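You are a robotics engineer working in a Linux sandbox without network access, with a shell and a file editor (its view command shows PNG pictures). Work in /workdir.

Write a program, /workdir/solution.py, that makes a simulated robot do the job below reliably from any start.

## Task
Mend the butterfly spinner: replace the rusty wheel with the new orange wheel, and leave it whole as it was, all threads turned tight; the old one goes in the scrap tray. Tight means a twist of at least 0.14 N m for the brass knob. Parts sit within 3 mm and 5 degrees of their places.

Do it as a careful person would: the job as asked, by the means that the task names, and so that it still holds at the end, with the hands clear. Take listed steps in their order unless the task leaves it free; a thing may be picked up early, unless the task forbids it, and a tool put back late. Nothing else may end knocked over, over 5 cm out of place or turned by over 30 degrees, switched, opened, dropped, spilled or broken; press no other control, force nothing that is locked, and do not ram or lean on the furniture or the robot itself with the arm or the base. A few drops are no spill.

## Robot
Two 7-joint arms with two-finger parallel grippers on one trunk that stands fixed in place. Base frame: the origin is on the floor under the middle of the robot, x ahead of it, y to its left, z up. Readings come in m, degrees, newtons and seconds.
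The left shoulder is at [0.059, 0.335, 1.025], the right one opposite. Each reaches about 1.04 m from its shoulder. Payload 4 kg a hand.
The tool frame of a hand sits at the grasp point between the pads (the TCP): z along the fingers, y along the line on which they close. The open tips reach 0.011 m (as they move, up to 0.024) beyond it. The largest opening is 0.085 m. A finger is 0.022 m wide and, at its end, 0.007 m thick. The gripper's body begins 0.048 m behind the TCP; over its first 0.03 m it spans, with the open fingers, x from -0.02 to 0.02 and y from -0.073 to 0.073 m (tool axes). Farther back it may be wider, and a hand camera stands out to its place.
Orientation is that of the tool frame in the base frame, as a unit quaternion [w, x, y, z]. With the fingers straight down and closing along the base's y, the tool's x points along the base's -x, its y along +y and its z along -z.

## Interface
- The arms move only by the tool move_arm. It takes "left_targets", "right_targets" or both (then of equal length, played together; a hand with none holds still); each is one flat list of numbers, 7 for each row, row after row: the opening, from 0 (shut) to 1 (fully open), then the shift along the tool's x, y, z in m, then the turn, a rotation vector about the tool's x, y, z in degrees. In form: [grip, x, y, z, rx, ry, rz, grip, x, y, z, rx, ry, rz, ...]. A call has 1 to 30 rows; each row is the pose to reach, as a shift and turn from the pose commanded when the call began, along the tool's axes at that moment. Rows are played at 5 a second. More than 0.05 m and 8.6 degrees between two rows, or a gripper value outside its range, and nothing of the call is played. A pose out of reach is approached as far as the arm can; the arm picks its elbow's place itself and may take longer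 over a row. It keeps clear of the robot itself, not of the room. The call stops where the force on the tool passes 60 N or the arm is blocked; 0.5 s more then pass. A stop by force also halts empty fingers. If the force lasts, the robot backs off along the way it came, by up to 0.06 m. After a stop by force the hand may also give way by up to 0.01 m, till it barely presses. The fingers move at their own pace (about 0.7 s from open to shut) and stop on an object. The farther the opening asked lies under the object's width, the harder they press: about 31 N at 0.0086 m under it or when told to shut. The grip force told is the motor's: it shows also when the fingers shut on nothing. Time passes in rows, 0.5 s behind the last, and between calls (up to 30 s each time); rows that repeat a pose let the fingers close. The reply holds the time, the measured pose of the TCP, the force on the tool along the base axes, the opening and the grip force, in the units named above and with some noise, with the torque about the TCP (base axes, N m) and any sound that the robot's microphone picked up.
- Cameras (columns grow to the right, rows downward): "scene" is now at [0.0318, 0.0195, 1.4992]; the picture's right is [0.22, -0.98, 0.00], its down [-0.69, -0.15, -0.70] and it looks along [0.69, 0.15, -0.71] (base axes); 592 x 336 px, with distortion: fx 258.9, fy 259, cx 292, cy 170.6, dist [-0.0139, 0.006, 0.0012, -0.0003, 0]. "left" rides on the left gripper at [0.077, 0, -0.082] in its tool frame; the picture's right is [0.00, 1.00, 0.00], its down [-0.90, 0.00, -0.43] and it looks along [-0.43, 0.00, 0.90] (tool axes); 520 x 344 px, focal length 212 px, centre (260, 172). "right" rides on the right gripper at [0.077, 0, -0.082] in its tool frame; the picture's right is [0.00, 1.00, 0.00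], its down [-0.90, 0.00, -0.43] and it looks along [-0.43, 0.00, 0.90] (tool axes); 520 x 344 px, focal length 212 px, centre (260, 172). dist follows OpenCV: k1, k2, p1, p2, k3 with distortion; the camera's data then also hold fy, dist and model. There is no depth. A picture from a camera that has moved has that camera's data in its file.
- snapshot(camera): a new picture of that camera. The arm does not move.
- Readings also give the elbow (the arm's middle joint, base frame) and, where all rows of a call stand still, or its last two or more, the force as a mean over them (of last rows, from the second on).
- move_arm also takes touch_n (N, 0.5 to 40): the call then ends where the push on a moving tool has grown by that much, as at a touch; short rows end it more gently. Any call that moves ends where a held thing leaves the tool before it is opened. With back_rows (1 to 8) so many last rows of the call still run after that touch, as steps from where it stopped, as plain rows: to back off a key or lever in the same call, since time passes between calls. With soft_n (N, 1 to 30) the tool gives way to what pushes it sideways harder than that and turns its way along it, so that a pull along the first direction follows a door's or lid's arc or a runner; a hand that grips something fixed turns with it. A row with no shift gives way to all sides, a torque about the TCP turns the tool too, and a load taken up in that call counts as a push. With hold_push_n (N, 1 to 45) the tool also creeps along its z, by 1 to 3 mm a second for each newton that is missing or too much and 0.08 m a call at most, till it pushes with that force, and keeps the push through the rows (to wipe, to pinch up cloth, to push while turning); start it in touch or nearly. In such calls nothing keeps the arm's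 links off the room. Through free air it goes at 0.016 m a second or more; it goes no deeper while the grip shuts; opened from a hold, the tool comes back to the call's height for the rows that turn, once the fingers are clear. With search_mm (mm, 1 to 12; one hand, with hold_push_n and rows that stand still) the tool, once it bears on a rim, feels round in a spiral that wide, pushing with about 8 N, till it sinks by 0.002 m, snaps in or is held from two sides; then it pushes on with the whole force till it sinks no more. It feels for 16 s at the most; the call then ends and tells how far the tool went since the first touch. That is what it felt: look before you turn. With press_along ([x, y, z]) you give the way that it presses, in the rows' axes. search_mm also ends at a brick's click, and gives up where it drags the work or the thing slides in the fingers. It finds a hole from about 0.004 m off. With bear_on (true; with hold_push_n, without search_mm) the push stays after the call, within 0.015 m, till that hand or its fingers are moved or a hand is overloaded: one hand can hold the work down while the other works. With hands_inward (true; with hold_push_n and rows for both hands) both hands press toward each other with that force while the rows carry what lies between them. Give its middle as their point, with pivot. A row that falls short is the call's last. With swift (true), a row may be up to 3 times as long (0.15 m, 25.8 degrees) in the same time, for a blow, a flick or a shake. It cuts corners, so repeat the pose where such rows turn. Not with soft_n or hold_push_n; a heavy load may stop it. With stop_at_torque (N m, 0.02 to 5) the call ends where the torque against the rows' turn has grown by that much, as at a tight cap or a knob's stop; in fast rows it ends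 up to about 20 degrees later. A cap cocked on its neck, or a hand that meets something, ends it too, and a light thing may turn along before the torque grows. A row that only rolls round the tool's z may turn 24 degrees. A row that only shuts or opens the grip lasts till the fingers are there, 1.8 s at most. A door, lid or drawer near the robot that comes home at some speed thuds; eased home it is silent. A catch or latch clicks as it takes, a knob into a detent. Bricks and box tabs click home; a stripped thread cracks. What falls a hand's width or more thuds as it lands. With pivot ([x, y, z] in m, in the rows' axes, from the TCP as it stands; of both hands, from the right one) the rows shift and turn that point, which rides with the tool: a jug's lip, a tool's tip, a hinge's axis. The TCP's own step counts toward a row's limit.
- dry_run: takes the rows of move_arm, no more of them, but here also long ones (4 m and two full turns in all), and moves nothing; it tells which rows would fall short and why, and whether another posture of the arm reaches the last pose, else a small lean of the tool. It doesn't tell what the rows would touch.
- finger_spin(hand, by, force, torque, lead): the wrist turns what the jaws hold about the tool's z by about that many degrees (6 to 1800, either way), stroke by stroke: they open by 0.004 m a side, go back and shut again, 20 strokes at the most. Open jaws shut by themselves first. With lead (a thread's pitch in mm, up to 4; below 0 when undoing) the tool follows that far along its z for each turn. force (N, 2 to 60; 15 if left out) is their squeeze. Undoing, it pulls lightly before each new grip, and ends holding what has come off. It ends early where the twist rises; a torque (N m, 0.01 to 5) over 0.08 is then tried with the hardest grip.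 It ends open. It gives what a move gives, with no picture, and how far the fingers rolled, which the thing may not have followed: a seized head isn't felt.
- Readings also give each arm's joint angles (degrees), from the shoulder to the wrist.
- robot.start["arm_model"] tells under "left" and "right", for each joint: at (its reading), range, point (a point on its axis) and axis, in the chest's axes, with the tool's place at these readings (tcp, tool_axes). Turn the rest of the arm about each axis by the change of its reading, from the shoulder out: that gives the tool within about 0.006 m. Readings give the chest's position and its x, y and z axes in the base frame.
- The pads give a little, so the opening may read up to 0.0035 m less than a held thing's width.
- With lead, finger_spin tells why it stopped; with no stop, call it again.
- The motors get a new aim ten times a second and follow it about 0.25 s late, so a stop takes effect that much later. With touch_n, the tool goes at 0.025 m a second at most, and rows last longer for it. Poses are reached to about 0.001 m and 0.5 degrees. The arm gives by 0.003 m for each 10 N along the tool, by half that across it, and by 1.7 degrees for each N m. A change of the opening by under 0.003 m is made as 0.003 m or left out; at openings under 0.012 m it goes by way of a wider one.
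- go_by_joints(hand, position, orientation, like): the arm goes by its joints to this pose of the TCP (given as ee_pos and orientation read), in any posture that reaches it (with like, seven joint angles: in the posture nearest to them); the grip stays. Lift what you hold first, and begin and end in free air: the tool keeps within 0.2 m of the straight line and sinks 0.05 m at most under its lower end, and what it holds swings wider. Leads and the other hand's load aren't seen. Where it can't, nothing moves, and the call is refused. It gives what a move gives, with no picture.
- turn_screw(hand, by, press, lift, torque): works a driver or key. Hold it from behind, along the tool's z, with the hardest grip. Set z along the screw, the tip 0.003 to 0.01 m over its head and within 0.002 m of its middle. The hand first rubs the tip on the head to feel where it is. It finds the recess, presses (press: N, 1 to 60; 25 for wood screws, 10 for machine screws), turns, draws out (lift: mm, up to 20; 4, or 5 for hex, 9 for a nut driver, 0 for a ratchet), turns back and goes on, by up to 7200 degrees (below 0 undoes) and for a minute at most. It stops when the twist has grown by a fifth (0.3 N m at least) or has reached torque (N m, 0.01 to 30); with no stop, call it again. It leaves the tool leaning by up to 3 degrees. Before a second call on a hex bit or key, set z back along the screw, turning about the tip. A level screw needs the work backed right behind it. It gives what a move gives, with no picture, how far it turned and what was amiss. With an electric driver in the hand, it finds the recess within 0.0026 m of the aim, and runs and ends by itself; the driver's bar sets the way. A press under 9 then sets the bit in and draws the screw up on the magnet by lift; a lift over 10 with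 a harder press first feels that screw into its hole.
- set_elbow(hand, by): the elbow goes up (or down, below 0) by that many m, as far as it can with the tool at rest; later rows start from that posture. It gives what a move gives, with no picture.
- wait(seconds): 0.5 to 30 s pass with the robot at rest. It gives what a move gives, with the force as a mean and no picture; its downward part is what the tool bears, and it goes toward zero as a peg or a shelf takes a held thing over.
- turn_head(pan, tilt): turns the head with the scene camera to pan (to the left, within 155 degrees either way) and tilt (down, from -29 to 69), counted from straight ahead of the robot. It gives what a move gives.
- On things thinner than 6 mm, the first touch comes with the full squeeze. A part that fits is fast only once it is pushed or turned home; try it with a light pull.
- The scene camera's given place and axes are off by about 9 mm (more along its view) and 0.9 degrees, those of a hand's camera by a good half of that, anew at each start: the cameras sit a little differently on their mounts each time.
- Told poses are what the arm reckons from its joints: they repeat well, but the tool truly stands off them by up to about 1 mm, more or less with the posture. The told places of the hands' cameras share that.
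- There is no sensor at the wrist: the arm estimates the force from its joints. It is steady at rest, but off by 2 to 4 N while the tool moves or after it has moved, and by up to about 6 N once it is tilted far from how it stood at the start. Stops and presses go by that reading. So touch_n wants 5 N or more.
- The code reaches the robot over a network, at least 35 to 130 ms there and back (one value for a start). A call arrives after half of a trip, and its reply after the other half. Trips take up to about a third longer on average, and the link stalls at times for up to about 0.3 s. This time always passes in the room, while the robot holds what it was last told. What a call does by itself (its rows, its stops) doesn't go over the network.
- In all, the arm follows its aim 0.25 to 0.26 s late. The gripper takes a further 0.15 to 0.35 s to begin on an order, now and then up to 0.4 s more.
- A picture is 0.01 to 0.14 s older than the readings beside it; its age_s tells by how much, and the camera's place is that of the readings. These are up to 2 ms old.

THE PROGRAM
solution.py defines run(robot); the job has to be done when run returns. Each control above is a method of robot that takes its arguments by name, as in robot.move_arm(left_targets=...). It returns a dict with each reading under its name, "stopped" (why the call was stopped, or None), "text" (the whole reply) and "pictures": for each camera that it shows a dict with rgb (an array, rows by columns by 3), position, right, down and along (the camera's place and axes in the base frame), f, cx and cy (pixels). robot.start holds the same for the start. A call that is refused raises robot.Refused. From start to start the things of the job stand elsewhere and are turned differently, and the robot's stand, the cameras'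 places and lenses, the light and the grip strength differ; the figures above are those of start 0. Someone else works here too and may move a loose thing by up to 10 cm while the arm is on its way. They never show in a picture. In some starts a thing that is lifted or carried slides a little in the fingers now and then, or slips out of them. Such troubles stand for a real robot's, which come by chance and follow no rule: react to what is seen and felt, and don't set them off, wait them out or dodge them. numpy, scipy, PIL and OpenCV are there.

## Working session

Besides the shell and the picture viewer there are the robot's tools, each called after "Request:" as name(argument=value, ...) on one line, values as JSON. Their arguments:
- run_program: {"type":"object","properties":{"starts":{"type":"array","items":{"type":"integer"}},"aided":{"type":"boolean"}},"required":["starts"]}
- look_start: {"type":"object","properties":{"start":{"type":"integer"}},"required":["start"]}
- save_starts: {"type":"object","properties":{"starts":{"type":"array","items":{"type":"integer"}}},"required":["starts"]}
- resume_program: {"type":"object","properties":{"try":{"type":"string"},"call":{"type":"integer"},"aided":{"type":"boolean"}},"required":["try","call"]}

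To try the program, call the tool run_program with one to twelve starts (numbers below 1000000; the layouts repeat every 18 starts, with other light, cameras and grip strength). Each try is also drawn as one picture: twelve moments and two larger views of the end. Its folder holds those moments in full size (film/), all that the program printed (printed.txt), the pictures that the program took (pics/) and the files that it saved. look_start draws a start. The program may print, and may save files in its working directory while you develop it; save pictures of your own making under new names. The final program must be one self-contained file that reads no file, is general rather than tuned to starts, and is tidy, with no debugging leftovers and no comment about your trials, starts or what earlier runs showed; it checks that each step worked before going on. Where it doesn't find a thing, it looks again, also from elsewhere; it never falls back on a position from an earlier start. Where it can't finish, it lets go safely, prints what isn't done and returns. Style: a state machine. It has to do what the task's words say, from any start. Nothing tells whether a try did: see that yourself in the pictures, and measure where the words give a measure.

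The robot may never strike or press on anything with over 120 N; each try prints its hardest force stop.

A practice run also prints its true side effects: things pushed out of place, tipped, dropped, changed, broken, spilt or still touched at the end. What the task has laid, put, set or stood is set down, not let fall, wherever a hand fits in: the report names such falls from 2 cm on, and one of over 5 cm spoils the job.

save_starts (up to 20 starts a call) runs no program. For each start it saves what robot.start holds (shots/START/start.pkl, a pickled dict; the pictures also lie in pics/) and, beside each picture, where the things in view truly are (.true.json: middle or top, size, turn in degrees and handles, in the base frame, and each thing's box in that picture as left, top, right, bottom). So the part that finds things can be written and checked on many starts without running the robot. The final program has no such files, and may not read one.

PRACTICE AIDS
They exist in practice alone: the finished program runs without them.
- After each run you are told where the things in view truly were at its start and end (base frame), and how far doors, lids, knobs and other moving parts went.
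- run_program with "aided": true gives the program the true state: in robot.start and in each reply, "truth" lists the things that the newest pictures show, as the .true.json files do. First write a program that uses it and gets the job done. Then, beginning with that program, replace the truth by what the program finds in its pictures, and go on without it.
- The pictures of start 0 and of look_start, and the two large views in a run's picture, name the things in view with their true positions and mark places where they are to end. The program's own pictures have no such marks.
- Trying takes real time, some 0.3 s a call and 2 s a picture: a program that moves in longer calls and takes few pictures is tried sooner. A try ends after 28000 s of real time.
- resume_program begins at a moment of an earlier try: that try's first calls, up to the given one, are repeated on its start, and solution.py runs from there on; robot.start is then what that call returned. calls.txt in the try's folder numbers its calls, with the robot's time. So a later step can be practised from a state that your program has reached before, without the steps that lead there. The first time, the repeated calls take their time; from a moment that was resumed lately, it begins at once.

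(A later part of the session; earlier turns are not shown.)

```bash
        self.rod_heading = None         # the hand's heading that puts the held part on the right way round
        self.yaws, self.yaw_errors = {}, {}
        self.thread_length = self.turned = 0
        self.scrapped = self.tight = False
        self.setbacks = 0

    def run(self):
        state = State.SURVEY
        for _ in range(MOST_STEPS):
            try:
                state = getattr(self, state.name.lower())()
            except (Setback, self.robot.Refused) as trouble:
                print(f'{state.name}: {trouble}')
                self.setbacks += 1
                state = State.RECOVER
            if state is State.DONE or self.setbacks > MOST_SETBACKS:
                break
        self.finish()

    # ------------------------------------------------------------ shared steps

    def check(self):
        """Raises where the held part is gone."""
        if self.held and self.arm.width < self.held.width - 0.009:
            part, self.held = self.held, None
            self.places[part], self.slipped = self.arm.pose[0][:2], part
            raise Setback(f'the {part.name} slipped out of the fingers')

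    def check_stop(self):
        """Raises where a move that should have run through did not."""
        stopped = self.arm.stopped
        if stopped:
            self.arm.read(self.robot.wait(seconds=0.7))
        self.check()
        if stopped:
            raise Setback(f'the arm stopped: {stopped}')

    def move(self, *poses, **options):
        self.arm.go(*poses, **options)
        self.check_stop()
        self.arm.settle()

    def feel(self, *poses, force=6):
        """Moves slowly and tells whether it touched something on the way."""
        self.arm.go(*poses, stride=0.005, touch_n=force)
        self.check()
        return bool(self.arm.stopped)

    def roll(self, angle, **options):
        self.arm.roll(angle, **options)
        self.check_stop()

    def look(self):
        """Takes a picture; with an empty hand, it also renews the map of the free table."""
        picture = self.robot.snapshot(camera='left')['pictures']['left']
        view = self.view = View(picture, self.mount, self.table, self.white)
        self.white = view.white
        if not self.held:
            place, turn = self.arm.pose
            fingers = view.project(place + turn.apply([0.011, 0, 0.024]))[1] - 12
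            u, v = np.moveaxis(view.pixels(GRID, 0), -1, 0)
            shown = (u > 3) & (u < picture['rgb'].shape[1] - 4) & (v > 3) & (v < fingers)
            self.free[shown] = view.bare_table()[shown]
        return view

    def look_from(self, xy, height, heading, lean=LEAN):
        """Goes over the spinner's top with the empty hand and looks down with open fingers."""
        goal = look_pose(xy, self.table + height, heading, lean)
        travel = look_pose(xy, self.table + LOOK_HEIGHT, heading, lean)
        rise = travel[0][2] - self.arm.aim[0][2]
        if rise > 0.02 and self.arm.opening < FULL_OPENING:
            self.move(self.arm.raised(min(rise, 0.06)))
        self.move(goal, opening=FULL_OPENING)
        return self.look()

    def underside(self):
        """Where the middle of the held part's underside should be, with its height over the table."""
        place, turn = self.arm.pose
        point = place + turn.apply(hold_point(self.held))
        return point[:2], point[2] - self.table

    def carry(self, xy, heading, height=CARRY_HEIGHT):
        """Takes the held part up, over the rod's tip to this place, and down to a height."""
        over = hold_pose(self.held, xy, self.table + CARRY_HEIGHT, heading)
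        rise = over[0][2] - self.arm.aim[0][2]
        path = [self.arm.raised(rise)] * (rise > 0.003) + [over]
        self.move(*path, *[hold_pose(self.held, xy, self.table + height, heading)] * (height < CARRY_HEIGHT))

    def grasp(self, part, xy, height, heading):
        """Comes down round a part from just over it and shuts the fingers."""
        if self.feel(hold_pose(part, xy, self.table + height, heading), force=9):
            raise Setback(f'the fingers met something on the way to the {part.name}')
        self.arm.set_fingers(0)
        if abs(self.arm.width - part.width) > 0.003:
            self.arm.set_fingers(part.width + 0.016)
            raise Setback(f'the fingers did not close on the {part.name}')
        self.held = part

    def grasp_on_rod(self, part, heading):
        self.move(hold_pose(part, self.rod, self.table + CARRY_HEIGHT, heading), opening=part.width + 0.016)
        self.move(hold_pose(part, self.rod, self.table + part.seat + 0.02, heading), stride=0.025)
        self.grasp(part, self.rod, part.seat, heading)

    def release(self):
        part, self.held = self.held, None
        self.arm.set_fingers(part.width + 0.016)

    def leave_rod(self):
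        """Draws the open fingers up along the rod."""
        rise = self.table + CARRY_HEIGHT + 0.03 - self.arm.aim[0][2]
        self.move(self.arm.raised(max(rise, 0.01)), stride=0.03)

    def set_down(self, xy, height, heading):
        """Lowers the held part till it stands, lets go, and looks at where it is."""
        part = self.held
        self.carry(xy, heading, 0.042)
        touched = self.feel(hold_pose(part, xy, self.table + height - 0.007, heading), force=5)
        if not touched or self.underside()[1] > height + 0.015:
            self.free[distance(GRID, xy) < 0.06] = False
            raise Setback(f'there is no place for the {part.name} here')
        self.release()
        self.places[part] = xy
        return self.locate(part, height)

    def spot(self, part, view, bottom, within):
        """The rough place of a part that is off the rod, or None."""
        allowed = distance(GRID, self.places[part]) < within
        if part.wings:
            allowed &= distance(GRID, self.rod) > 0.1
            if part is ORANGE:
                allowed &= distance(GRID, self.tray) > TRAY_HALF
            return view.find_wheel(part, bottom, allowed)
        if part is KNOB:
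            for height in (0.05, 0.08, 0.11):
                allowed &= distance(GRID, view.places(view.pixels(self.rod, height), part.outline)) > 0.06
        return view.find_small(part, allowed)

    def locate(self, part, bottom=0.0):
        """Looks for a part from over where it was last seen, then from elsewhere."""
        heading = easy_heading(self.places[part])
        view = self.look_from(self.places[part] - 0.05 * unit(heading), LOOK_HEIGHT, heading)
        found = self.spot(part, view, bottom, 0.03)
        if found is None:
            found = self.spot(part, view, bottom, 0.15)
        for place in SURVEY_PLACES:
            if found is None:
                found = self.spot(part, self.look_from(place, SURVEY_HEIGHT, 0, 25), bottom, 1.0)
        if found is None:
            raise Setback(f'the {part.name} is nowhere to be seen')
        self.places[part] = found
        return found

    def parking_place(self, part):
        """The free place with the most room for the part and the hand, near the spinner where there are several."""
        room = cv2.distanceTransform(self.free.astype(np.uint8), cv2.DIST_L2, 5) * CELL
        headings = easy_heading(GRID)
        margins = [room - part.span - 0.01, hand_gap(part, GRID, headings, self.rod) - 0.18,
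                   reach_left(part, GRID, self.table + CARRY_HEIGHT, headings), distance(GRID, SHOULDER[:2]) - 0.47]
        taken = {other: place for other, place in self.places.items() if other is not part}
        if not part.wings and BLUE in self.stack:
            taken[BLUE] = self.parking_place(BLUE)
        margins += [distance(GRID, place) - part.span - other.span for other, place in taken.items()]
        score = np.minimum(np.min(margins, 0), 0.02) - 0.02 * distance(GRID, self.rod)
        return GRID.reshape(-1, 2)[score.argmax()]

    def headings(self, part, xy, yaw):
        """The hand's heading for taking a part from the table, and the one that then suits it at the rod."""
        turns = np.arange(-60, 61)
        picks = easy_heading(xy) + turns
        rod_turns = np.zeros(len(turns))
        if part in self.yaws:
            rod_turns = wrap(self.yaws[part] - yaw + picks - easy_heading(self.rod), 120)
        squeeze = np.maximum(0.18 - hand_gap(part, xy, picks, self.rod), 0)
        stretch = np.maximum(-reach_left(part, xy, self.table + CARRY_HEIGHT, picks), 0)
        best = np.argmin((turns / 35) ** 2 + (rod_turns / 30) ** 2 + (squeeze / 0.02) ** 2 + (stretch / 0.005) ** 2)
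        return picks[best], easy_heading(self.rod) + np.clip(rod_turns[best], -35, 35)

    def thread_holds(self):
        """Tries the held knob with a light pull."""
        before = self.arm.pose[0][2]
        self.arm.go((at(self.arm.aim[0], before + 0.003), self.arm.aim[1]))
        self.check()
        holds = self.arm.pose[0][2] < before + 0.0015
        if holds:
            self.arm.go(self.arm.raised(-0.003))
        return holds

    def wind(self, way):
        """Rolls the wrist back for a full stroke the given way."""
        self.roll(-way * STROKE / 2 - self.arm.wrist_roll, opening=0 if self.held else KNOB.width + 0.013)

    # ------------------------------------------------------------ states

    def survey(self):
        """Clears the right hand away and finds the spinner, the new wheel and the tray."""
        Arm(self.robot, 'right').go((RIGHT_HAND_ASIDE, tool_turn(180, 0))) if self.view is None else None
        place, turn = self.arm.aim
        roll = wrap(heading_of(turn) + self.arm.wrist_roll) - self.arm.wrist_roll
        if abs(roll) > 90:
            shift = turn.inv().apply(look_pose(SURVEY_PLACES[0], self.table + SURVEY_HEIGHT, 0, 25)[0] - place)
            self.arm.play([row(FULL_OPENING, shift * k / 12, (0, 0, roll * k / 12)) for k in range(1, 13)], swift=True)
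        near = distance(GRID, SHOULDER[:2]) < 0.95
        self.rod = wheel = self.tray = None
        for place in SURVEY_PLACES:
            view = self.look_from(place, SURVEY_HEIGHT, 0, 25)
            if self.rod is None:
                self.rod = view.find_wheel(BLUE, BLUE.seat, near)
            if self.tray is None:
                self.tray = view.find_tray(near)
            if wheel is None and self.rod is not None:
                wheel = view.find_wheel(ORANGE, 0, near & (distance(GRID, self.rod) > 0.12))
            if wheel is not None and self.tray is not None:
                self.places[ORANGE] = wheel
                return State.GAUGE
        raise Setback('the spinner, the new wheel and the tray were not all found')

    def gauge(self):
        """Measures the spinner, the way its wheels stand, and the camera's mount."""
        for turn in (0, 0, 15, -15):
            aimed = self.rod
            view = self.look_from(aimed, LOOK_HEIGHT, easy_heading(aimed) + turn)
            found = view.calibrate(self.arm.pose, aimed)
            if found is None:
                continue
            self.rod = found[1]
            if distance(view.position[:2], self.rod) < 0.012:
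                self.mount, _, self.table = found
                self.yaws = {ORANGE: view.wheel_yaw(RUSTY, self.rod, RUSTY.seat),
                             BLUE: view.wheel_yaw(BLUE, self.rod, BLUE.seat)}
                return State.UNSCREW
        raise Setback('the spinner could not be measured')

    def inspect(self):
        """Looks down the rod, checks what is on it, and picks the next step."""
        for reach in (0.006, 0.03, 0.12, 0.006):
            view = self.look_from(self.rod, LOOK_HEIGHT, easy_heading(self.rod))
            found = view.foot(self.rod, reach)
            self.rod = self.rod if found is None else found
            if found is not None and distance(view.position[:2], found) < 0.015:
                break
        else:
            raise Setback('the foot of the spinner is not to be seen')
        slipped, self.slipped = self.slipped, None
        if slipped and view.on_rod(slipped, self.rod):
            del self.places[slipped]
            self.stack.append(slipped)
        if self.stack and not view.on_rod(self.stack[-1], self.rod):
            part = self.stack.pop()
            self.places[part] = self.rod
            raise Setback(f'the {part.name} is not on the rod')
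        self.yaw_errors = {part: wrap(yaw - view.wheel_yaw(part, self.rod, part.seat), 120)
                           for part, yaw in self.yaws.items() if part in self.stack}
        return self.next_step()

    def next_step(self):
        for part, proper in zip(self.stack, MENDED):
            on_top = part is self.stack[-1]
            askew = abs(self.yaw_errors.get(part, 0)) > (2 if on_top else 4.5)
            if askew and on_top:
                return State.ALIGN
            if askew or part is not proper:
                return State.UNSCREW if KNOB in self.stack else State.TAKE
        if not self.scrapped or len(self.stack) < len(MENDED):
            self.wanted = MENDED[len(self.stack)] if self.scrapped else RUSTY
            return State.FETCH
        return State.DONE if self.tight else State.UNSCREW

    def unscrew(self):
        """Undoes the knob stroke by stroke till it follows a pull."""
        self.tight = False
        heading = easy_heading(self.rod) - 10
        self.move(hold_pose(KNOB, self.rod, self.table + KNOB.seat + 0.002, heading), opening=FULL_OPENING)
        for stroke in range(1, 12):
            self.wind(-1)
            self.arm.set_fingers(0)
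            if abs(self.arm.width - KNOB.width) > 0.003:
                raise Setback('the fingers did not close on the knob')
            self.roll(-STROKE, advance=-PITCH * STROKE / 360)
            if not self.thread_holds():
                break
        else:
            raise Setback('the knob does not come off')
        self.held = self.stack.pop()
        self.thread_length = max(self.thread_length, (stroke - 1) * STROKE)
        self.move(self.arm.raised(0.008))
        self.roll(-self.arm.wrist_roll)
        return State.PARK

    def take(self):
        """Lifts the top part off the rod."""
        part, heading = self.stack[-1], easy_heading(self.rod)
        self.grasp_on_rod(part, heading)
        self.stack.pop()
        self.move(self.arm.raised(CARRY_HEIGHT - part.seat), stride=0.02)
        return State.SCRAP if part is RUSTY else State.PARK

    def park(self):
        """Sets the held part down on a free place of the table."""
        place = self.parking_place(self.held)
        self.set_down(place, 0, easy_heading(place))
        return State.INSPECT

    def scrap(self):
        """Sets the rusty wheel down in the middle of the tray."""
        for _ in range(3):
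            aimed = self.tray
            self.carry(aimed - 0.05 * unit(easy_heading(aimed)), easy_heading(aimed))
            found = self.look().find_tray(distance(GRID, aimed) < 0.2)
            if found is not None:
                self.tray = found
                if distance(found, aimed) < 0.03:
                    break
        else:
            raise Setback('the tray is not to be seen')
        place = self.set_down(self.tray, TRAY_FLOOR, easy_heading(self.tray))
        found = self.view.find_tray(distance(GRID, self.tray) < 0.2)
        self.tray = self.tray if found is None else found
        self.scrapped = distance(place, self.tray) < 0.04
        return State.INSPECT

    def fetch(self):
        """Finds the wanted part on the table and takes it."""
        part = self.wanted
        rough = self.locate(part)
        yaw = 0
        if part.wings:
            hub = self.view.body(part, rough, 0, 0.012)
            rough = rough if hub is None else hub
            yaw = self.view.wheel_yaw(part, rough, 0)
        heading, self.rod_heading = self.headings(part, rough, yaw)
        self.move(look_pose(rough, self.table + CLOSE_HEIGHT, heading), opening=part.width + 0.02)
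        middle = self.look().body(part, rough, 0, 0.01)
        if middle is None:
            raise Setback(f'the {part.name} does not stand where it was seen')
        self.move(hold_pose(part, middle, self.table + 0.028, heading), opening=part.width + 0.016)
        self.grasp(part, middle, 0, heading)
        del self.places[part]
        return State.SCRAP if part is RUSTY else State.SCREW if part is KNOB else State.THREAD

    def thread(self):
        """Lines the held part's bore up with the rod and lowers it to its seat."""
        part, heading = self.held, self.rod_heading
        self.carry(self.rod, heading)
        for nudge in ((0, 0), (0, 0), (0.0008, 0), (-0.0008, 0), (0, 0.0008), (0, -0.0008)):
            view = self.look()
            expected, height = self.underside()
            middle = view.body(part, expected, height, 0.008, unit(heading))
            rod = view.foot(self.rod)
            if middle is None or rod is None or distance(middle, expected) > 0.004:
                break
            self.rod = rod
            aim = rod + expected - middle + Rotation.from_euler('z', heading, degrees=True).apply(at(nudge, 0))[:2]
            over = hold_pose(part, aim, self.table + ROD_TIP + 0.006, heading)
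            self.feel(over, hold_pose(part, aim, self.table + part.seat - 0.003, heading), force=7)
            if self.underside()[1] < part.seat + 0.009:
                self.release()
                self.stack.append(part)
                self.leave_rod()
                return State.INSPECT
            self.move(self.arm.raised(CARRY_HEIGHT - self.underside()[1]), stride=0.02)
        raise Setback(f'the {part.name} does not go on the rod')

    def align(self):
        """Turns the top wheel on the rod to the way that it stood."""
        part = self.stack[-1]
        error, heading = np.clip(self.yaw_errors[part], -50, 50), easy_heading(self.rod)
        self.grasp_on_rod(part, heading - error / 2)
        self.stack.pop()
        self.move(*(hold_pose(part, self.rod, self.table + part.seat + 0.002, heading + side * error / 2)
                    for side in (-1, 1)))
        self.feel(self.arm.raised(-0.003))
        self.release()
        self.stack.append(part)
        self.leave_rod()
        return State.INSPECT

    def screw(self):
        """Sets the knob on the rod's tip and runs it most of the way down the thread."""
        self.carry(self.rod, easy_heading(self.rod) - 10)
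        rod = self.look().foot(self.rod)
        if rod is None:
            raise Setback('the foot of the spinner is not where it was')
        self.wind(1)
        place, turn = self.arm.aim
        self.feel((at(self.rod, place[2] - 0.006), turn), (at(self.rod, self.table + THREAD_START + KNOB.hold - 0.004), turn))
        if self.underside()[1] > THREAD_START + 0.0017:
            self.arm.play([row(0)] * 5, hold_push_n=8, search_mm=4)
            self.check()
        self.arm.roll(STROKE, advance=0.001 + PITCH * STROKE / 360, stop_at_torque=0.4)
        self.check()
        if self.arm.stopped or not self.thread_holds():
            raise Setback('the thread of the knob did not catch')
        self.release()
        self.stack.append(KNOB)
        self.turned = STROKE
        while self.turned <= self.thread_length - 2 * STROKE and not self.arm.stopped:
            self.wind(1)
            before = self.arm.wrist_roll
            self.arm.roll(STROKE, advance=PITCH * STROKE / 360, opening=0, stop_at_torque=0.4)
            self.turned += self.arm.wrist_roll - before if self.arm.stopped else STROKE
        self.roll(-self.arm.wrist_roll, opening=KNOB.width + 0.013)
        return State.TIGHTEN

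    def tighten(self):
        """Turns the knob home till it twice bears the torque."""
        home = 0
        for _ in range(6):
            reply = self.robot.finger_spin(hand='left', by=720, force=20, torque=TIGHT, lead=1000 * PITCH)
            self.arm.read(reply)
            self.arm.restart()
            self.turned += reply['fingers rolled']
            home = home + 1 if 'rose to the torque' in (reply['stopped'] or '') else 0
            if home and abs(reply['fingers rolled']) < 10:
                break
        else:
            raise Setback('the knob does not get tight')
        self.tight = self.turned > self.thread_length - 400
        self.arm.set_fingers(FULL_OPENING)
        self.roll(-self.arm.wrist_roll)
        return State.INSPECT

    def recover(self):
        """Gets the hand free and empty after a setback."""
        if not self.yaws:
            return State.SURVEY
        if self.held:
            return State.PARK
        self.arm.set_fingers(max(self.arm.opening, self.arm.width + 0.016) if self.arm.opening == 0 else self.arm.opening)
        rise = self.table + CARRY_HEIGHT + 0.025 - self.arm.aim[0][2]
        if rise > 0:
            self.arm.go(self.arm.raised(rise), stride=0.03)
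        return State.INSPECT

    def finish(self):
        """Leaves the hand empty and clear of everything, and tells how the job stands."""
        for step in (self.park if self.held else None, self.recover if self.yaws else None, self.withdraw):
            try:
                if step:
                    step()
            except (Setback, self.robot.Refused) as trouble:
                print(f'While clearing away: {trouble}')
        undone = [f'the {part.name} is not on the rod' for part in MENDED if part not in self.stack]
        undone += ['the rusty wheel is not in the tray'] * (not self.scrapped)
        undone += ['the knob is not tight'] * (not self.tight)
        print('Not done: ' + '; '.join(undone) + '.' if undone else 'The spinner is mended.')

    def withdraw(self):
        self.move(look_pose(SURVEY_PLACES[0], self.table + SURVEY_HEIGHT, 0, 25))


def run(robot):
    Mender(robot).run()
E
cat > dev/tail.py <<'E'


# ---- practice logging ----
import sys, pickle
_run = run
def run(robot):
    out = open('log.txt', 'w', buffering=1); views = []; last = {}
    def log(*a): print(*a, file=out)
    def rr(x, k=1, n=1): return np.round(np.array(x) * k, n).tolist()
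    class Proxy:
        def __getattr__(s, name):
            f = getattr(robot, name)
            if name in ('start', 'Refused'): return f
            def g(**kw):
                rep = f(**kw); s.n = s.__dict__.get('n', 0) + 1
                if name == 'snapshot':
                    T = {t['name']: t for t in rep.get('truth', [])}
                    views.append(dict(tag=f'{s.n}', state=last.get('state'), pic=rep['pictures'][kw['camera']], p=M.arm.pose[0], R=M.arm.pose[1].as_matrix(), w=M.arm.width, truth=T, held=M.held and M.held.name, mount=M.mount, table=M.table, rod=M.rod, white=M.white))
                    pickle.dump(views, open('views.pkl', 'wb'))
                    ch = []
                    for n, t in T.items():
                        key = (tuple(t.get('centre', ())), t.get('yaw'), t.get('tilt'))
                        if last.get(n) != key: ch.append(f"{n.split()[-2]}{n.split()[-1][0]} {rr(key[0], 1000, 0)} {key[1]} {key[2]}".replace('.0', '')); last[n] = key
                    log(f'{s.n:4d}        pic', '; '.join(ch))
                else:
                    ex = [l for l in rep['text'].split('\n') if not l.startswith(('left_', 'right_', 'chest', 'head pan', 'time:', 'left joints allow', 'right joints allow', 'stopped'))]
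                    o = {k: v for k, v in kw.items() if 'targets' not in k}
                    log(f"{s.n:4d} {rep['time']:6.1f} {name[:6]} p", rr(rep['left_ee_pos'], 1000), 'F', rep['left_wrist_force'], 'w', round(rep['left_width'] * 1000, 1), 'j', rr(rep['left_joint angles'], 1, 0).__repr__().replace('.0', ''), o or '', (rep['stopped'] or '')[:130], [e[:170] for e in ex] or '')
                return rep
            return g
    M = Mender(Proxy())
    def spy(cls, name, show):
        f = getattr(cls, name)
        def g(s, *a, **k):
            r = f(s, *a, **k); log('            =', name, show(r, *a)); return r
        setattr(cls, name, g)
    mm = lambda r, *a: (a[0].name if a and hasattr(a[0], 'name') else '', None if r is None else rr(r, 1000))
    for n in ('foot', 'body', 'find_wheel', 'find_small', 'find_tray'): spy(View, n, mm)
    spy(View, 'wheel_yaw', lambda r, p, *a: (p.name, round(float(r), 1)))
    spy(View, 'calibrate', lambda r, *a: r and (rr(r[0][:3], 1000), rr(np.degrees(r[0][3:]), 1, 2), rr(r[1], 1000), rr(r[2], 1000)))
    spy(Mender, 'headings', lambda r, *a: rr(r))
    for st in State:
        if st is not State.DONE:
            def wrapst(st=st, f=getattr(M, st.name.lower())):
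                last['state'] = st.name; log('##', st.name, M.held and M.held.name or '')
                try: return f()
                except Exception as e: log('!!', repr(e)); raise
            setattr(M, st.name.lower(), wrapst)
    M.run()
E
cat > dev/t_survey.py <<'E'
import sys; sys.path.insert(0,'/workdir/dev')
import pickle,numpy as np,glob,time
from main import *
from lib1 import tool_R
print(np.abs(tool_turn(20,38).as_matrix()-tool_R(20,38)).max(),heading_of(tool_turn(20,38)),heading_of(tool_turn(170,0)),hold_pose(RED,[0,0],0,0)[0])
def hub(t,off):
    a=np.radians(t['yaw']); return np.array(t['centre'][:2])-np.array([[np.cos(a),-np.sin(a)],[np.sin(a),np.cos(a)]])@off
near=distance(GRID,SHOULDER[:2])<0.95; ims=[]
e=lambda a,b:None if a is None else np.round((a-b[:2])*1e3).tolist()
for r in sorted(glob.glob('runs/007_*')):
    v=pickle.load(open(f'{r}/views.pkl','rb')); d=v[0]; T={}
    for x in v: T.update(x['truth'])
    t0=time.time(); V=View(d['pic'],np.zeros(6),0.74); rod=V.find_wheel(BLUE,BLUE.seat,near); tray=V.find_tray(near); w=V.find_wheel(ORANGE,0,near&(distance(GRID,rod)>0.12))
    print(r,V.white.round(),e(rod,np.array(T['cast iron spinner foot']['centre'])),e(tray,np.array(T['scrap tray']['centre'])),e(w,hub(T['new orange wheel'],[0.0165,-0.002])),round(time.time()-t0,1),end=' ')
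    ims.append((V.bare_table()*255).astype(np.uint8)[40:220][::-1,::-1])
    d=[d for d in v if d['tag']=='w_high'][0]; W=View(d['pic'],np.zeros(6),0.74,V.white); w=W.find_wheel(ORANGE,0,near&(distance(GRID,rod)>0.12)); h=w if w is None else W.body(ORANGE,w,0,0.012)
    print(None if h is None else (e(w,h),round(wrap(W.wheel_yaw(ORANGE,h,0)-T['new orange wheel']['yaw'],120),1)))
cv2.imwrite('tmp/a.png',np.vstack([np.hstack(ims[k:k+3]) for k in range(0,9,3)]))
for r in sorted(glob.glob('runs/010_*')):
    v=pickle.load(open(f'{r}/views.pkl','rb')); d=[d for d in v if d['tag']=='axis'][0]; T=d['truth']
    c=np.array(T['cast iron spinner foot']['centre'][:2])
    V=View(d['pic'],np.zeros(6),0.74); m,rod,z=V.calibrate((d['p'],Rotation.from_matrix(d['R'])),c+0.01)
    print(r,np.round(m[:3]*1e3,1),np.round((rod-c)*1e3,2),round(z*1e3,2),[round(wrap(V.wheel_yaw(p,rod,p.seat)-T[p.name]['yaw'],120),1) for p in (BLUE,RUSTY)],[V.wing_moment(p,rod,p.seat)[0].round(2) for p in (BLUE,RUSTY)],[V.on_rod(p,rod) for p in AS_FOUND],np.round((V.foot(c+0.003)-rod)*1e3,2))
E
python3 dev/t_survey.py | sed 's/np.float64//g; s/np\.//g'
```

```text
1.1102230246251565e-16 19.999999999999996 170.0 [-7.21243635e-03  2.95997465e-18  2.83185176e-02]
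runs/007_start20 [207. 203. 175.] [-1.0, -3.0] [1.0, 2.0] [0.0, 3.0] 0.2 ([2.0, 1.0], (0.6))
runs/007_start22 [206. 191. 159.] [-5.0, -5.0] [4.0, -7.0] [-2.0, -9.0] 0.2 ([-1.0, 11.0], (0.1))
runs/007_start24 [212. 197. 163.] [5.0, -1.0] [7.0, 19.0] [-3.0, -6.0] 0.2 ([-1.0, 1.0], (0.0))
runs/007_start25 [185. 171. 136.] [1.0, -5.0] [4.0, -9.0] [-8.0, -9.0] 0.2 ([2.0, -0.0], (-0.3))
runs/007_start27 [174. 163. 146.] [2.0, 2.0] [7.0, 13.0] [-2.0, -5.0] 0.2 ([-1.0, -4.0], (0.1))
runs/007_start29 [179. 180. 158.] [-6.0, 2.0] [-4.0, 5.0] [-18.0, -10.0] 0.2 ([3.0, 0.0], (0.5))
runs/007_start30 [190. 173. 136.] [6.0, -0.0] [13.0, 21.0] [7.0, -4.0] 0.2 None
runs/007_start32 [188. 174. 140.] [-4.0, 4.0] [-1.0, 18.0] [-6.0, -4.0] 0.2 ([6.0, -3.0], (0.4))
runs/007_start35 [159. 156. 131.] [-4.0, 4.0] [-2.0, -0.0] [-7.0, -6.0] 0.2 ([-0.0, -4.0], (-0.3))
runs/010_start61 [  0.9  -1.1 -12.1] [0.48 0.3 ] 740.19 [(-0.2), (0.5)] [(0.14), (0.12)] [True_, False_, True_, False_, True_] [0.01 0.04]
runs/010_start65 [-0.5  2.1 -0.7] [0.35 0.08] 739.94 [(-0.1), (-0.4)] [(0.13), (0.15)] [True_, False_, True_, False_, True_] [-0.01  0.01]
runs/010_start66 [-3.1  0.3  4.6] [-0.19 -0.54] 740.41 [(0.1), (0.4)] [(0.14), (0.09)] [True_, False_, True_, False_, True_] [0.02 0.03]
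runs/010_start68 [-0.   4.7  1.5] [-0.28  0.06] 740.78 [(0.6), (0.7)] [(0.14), (0.03)] [False_, False_, True_, False_, True_] [-0.02  0.04]
```

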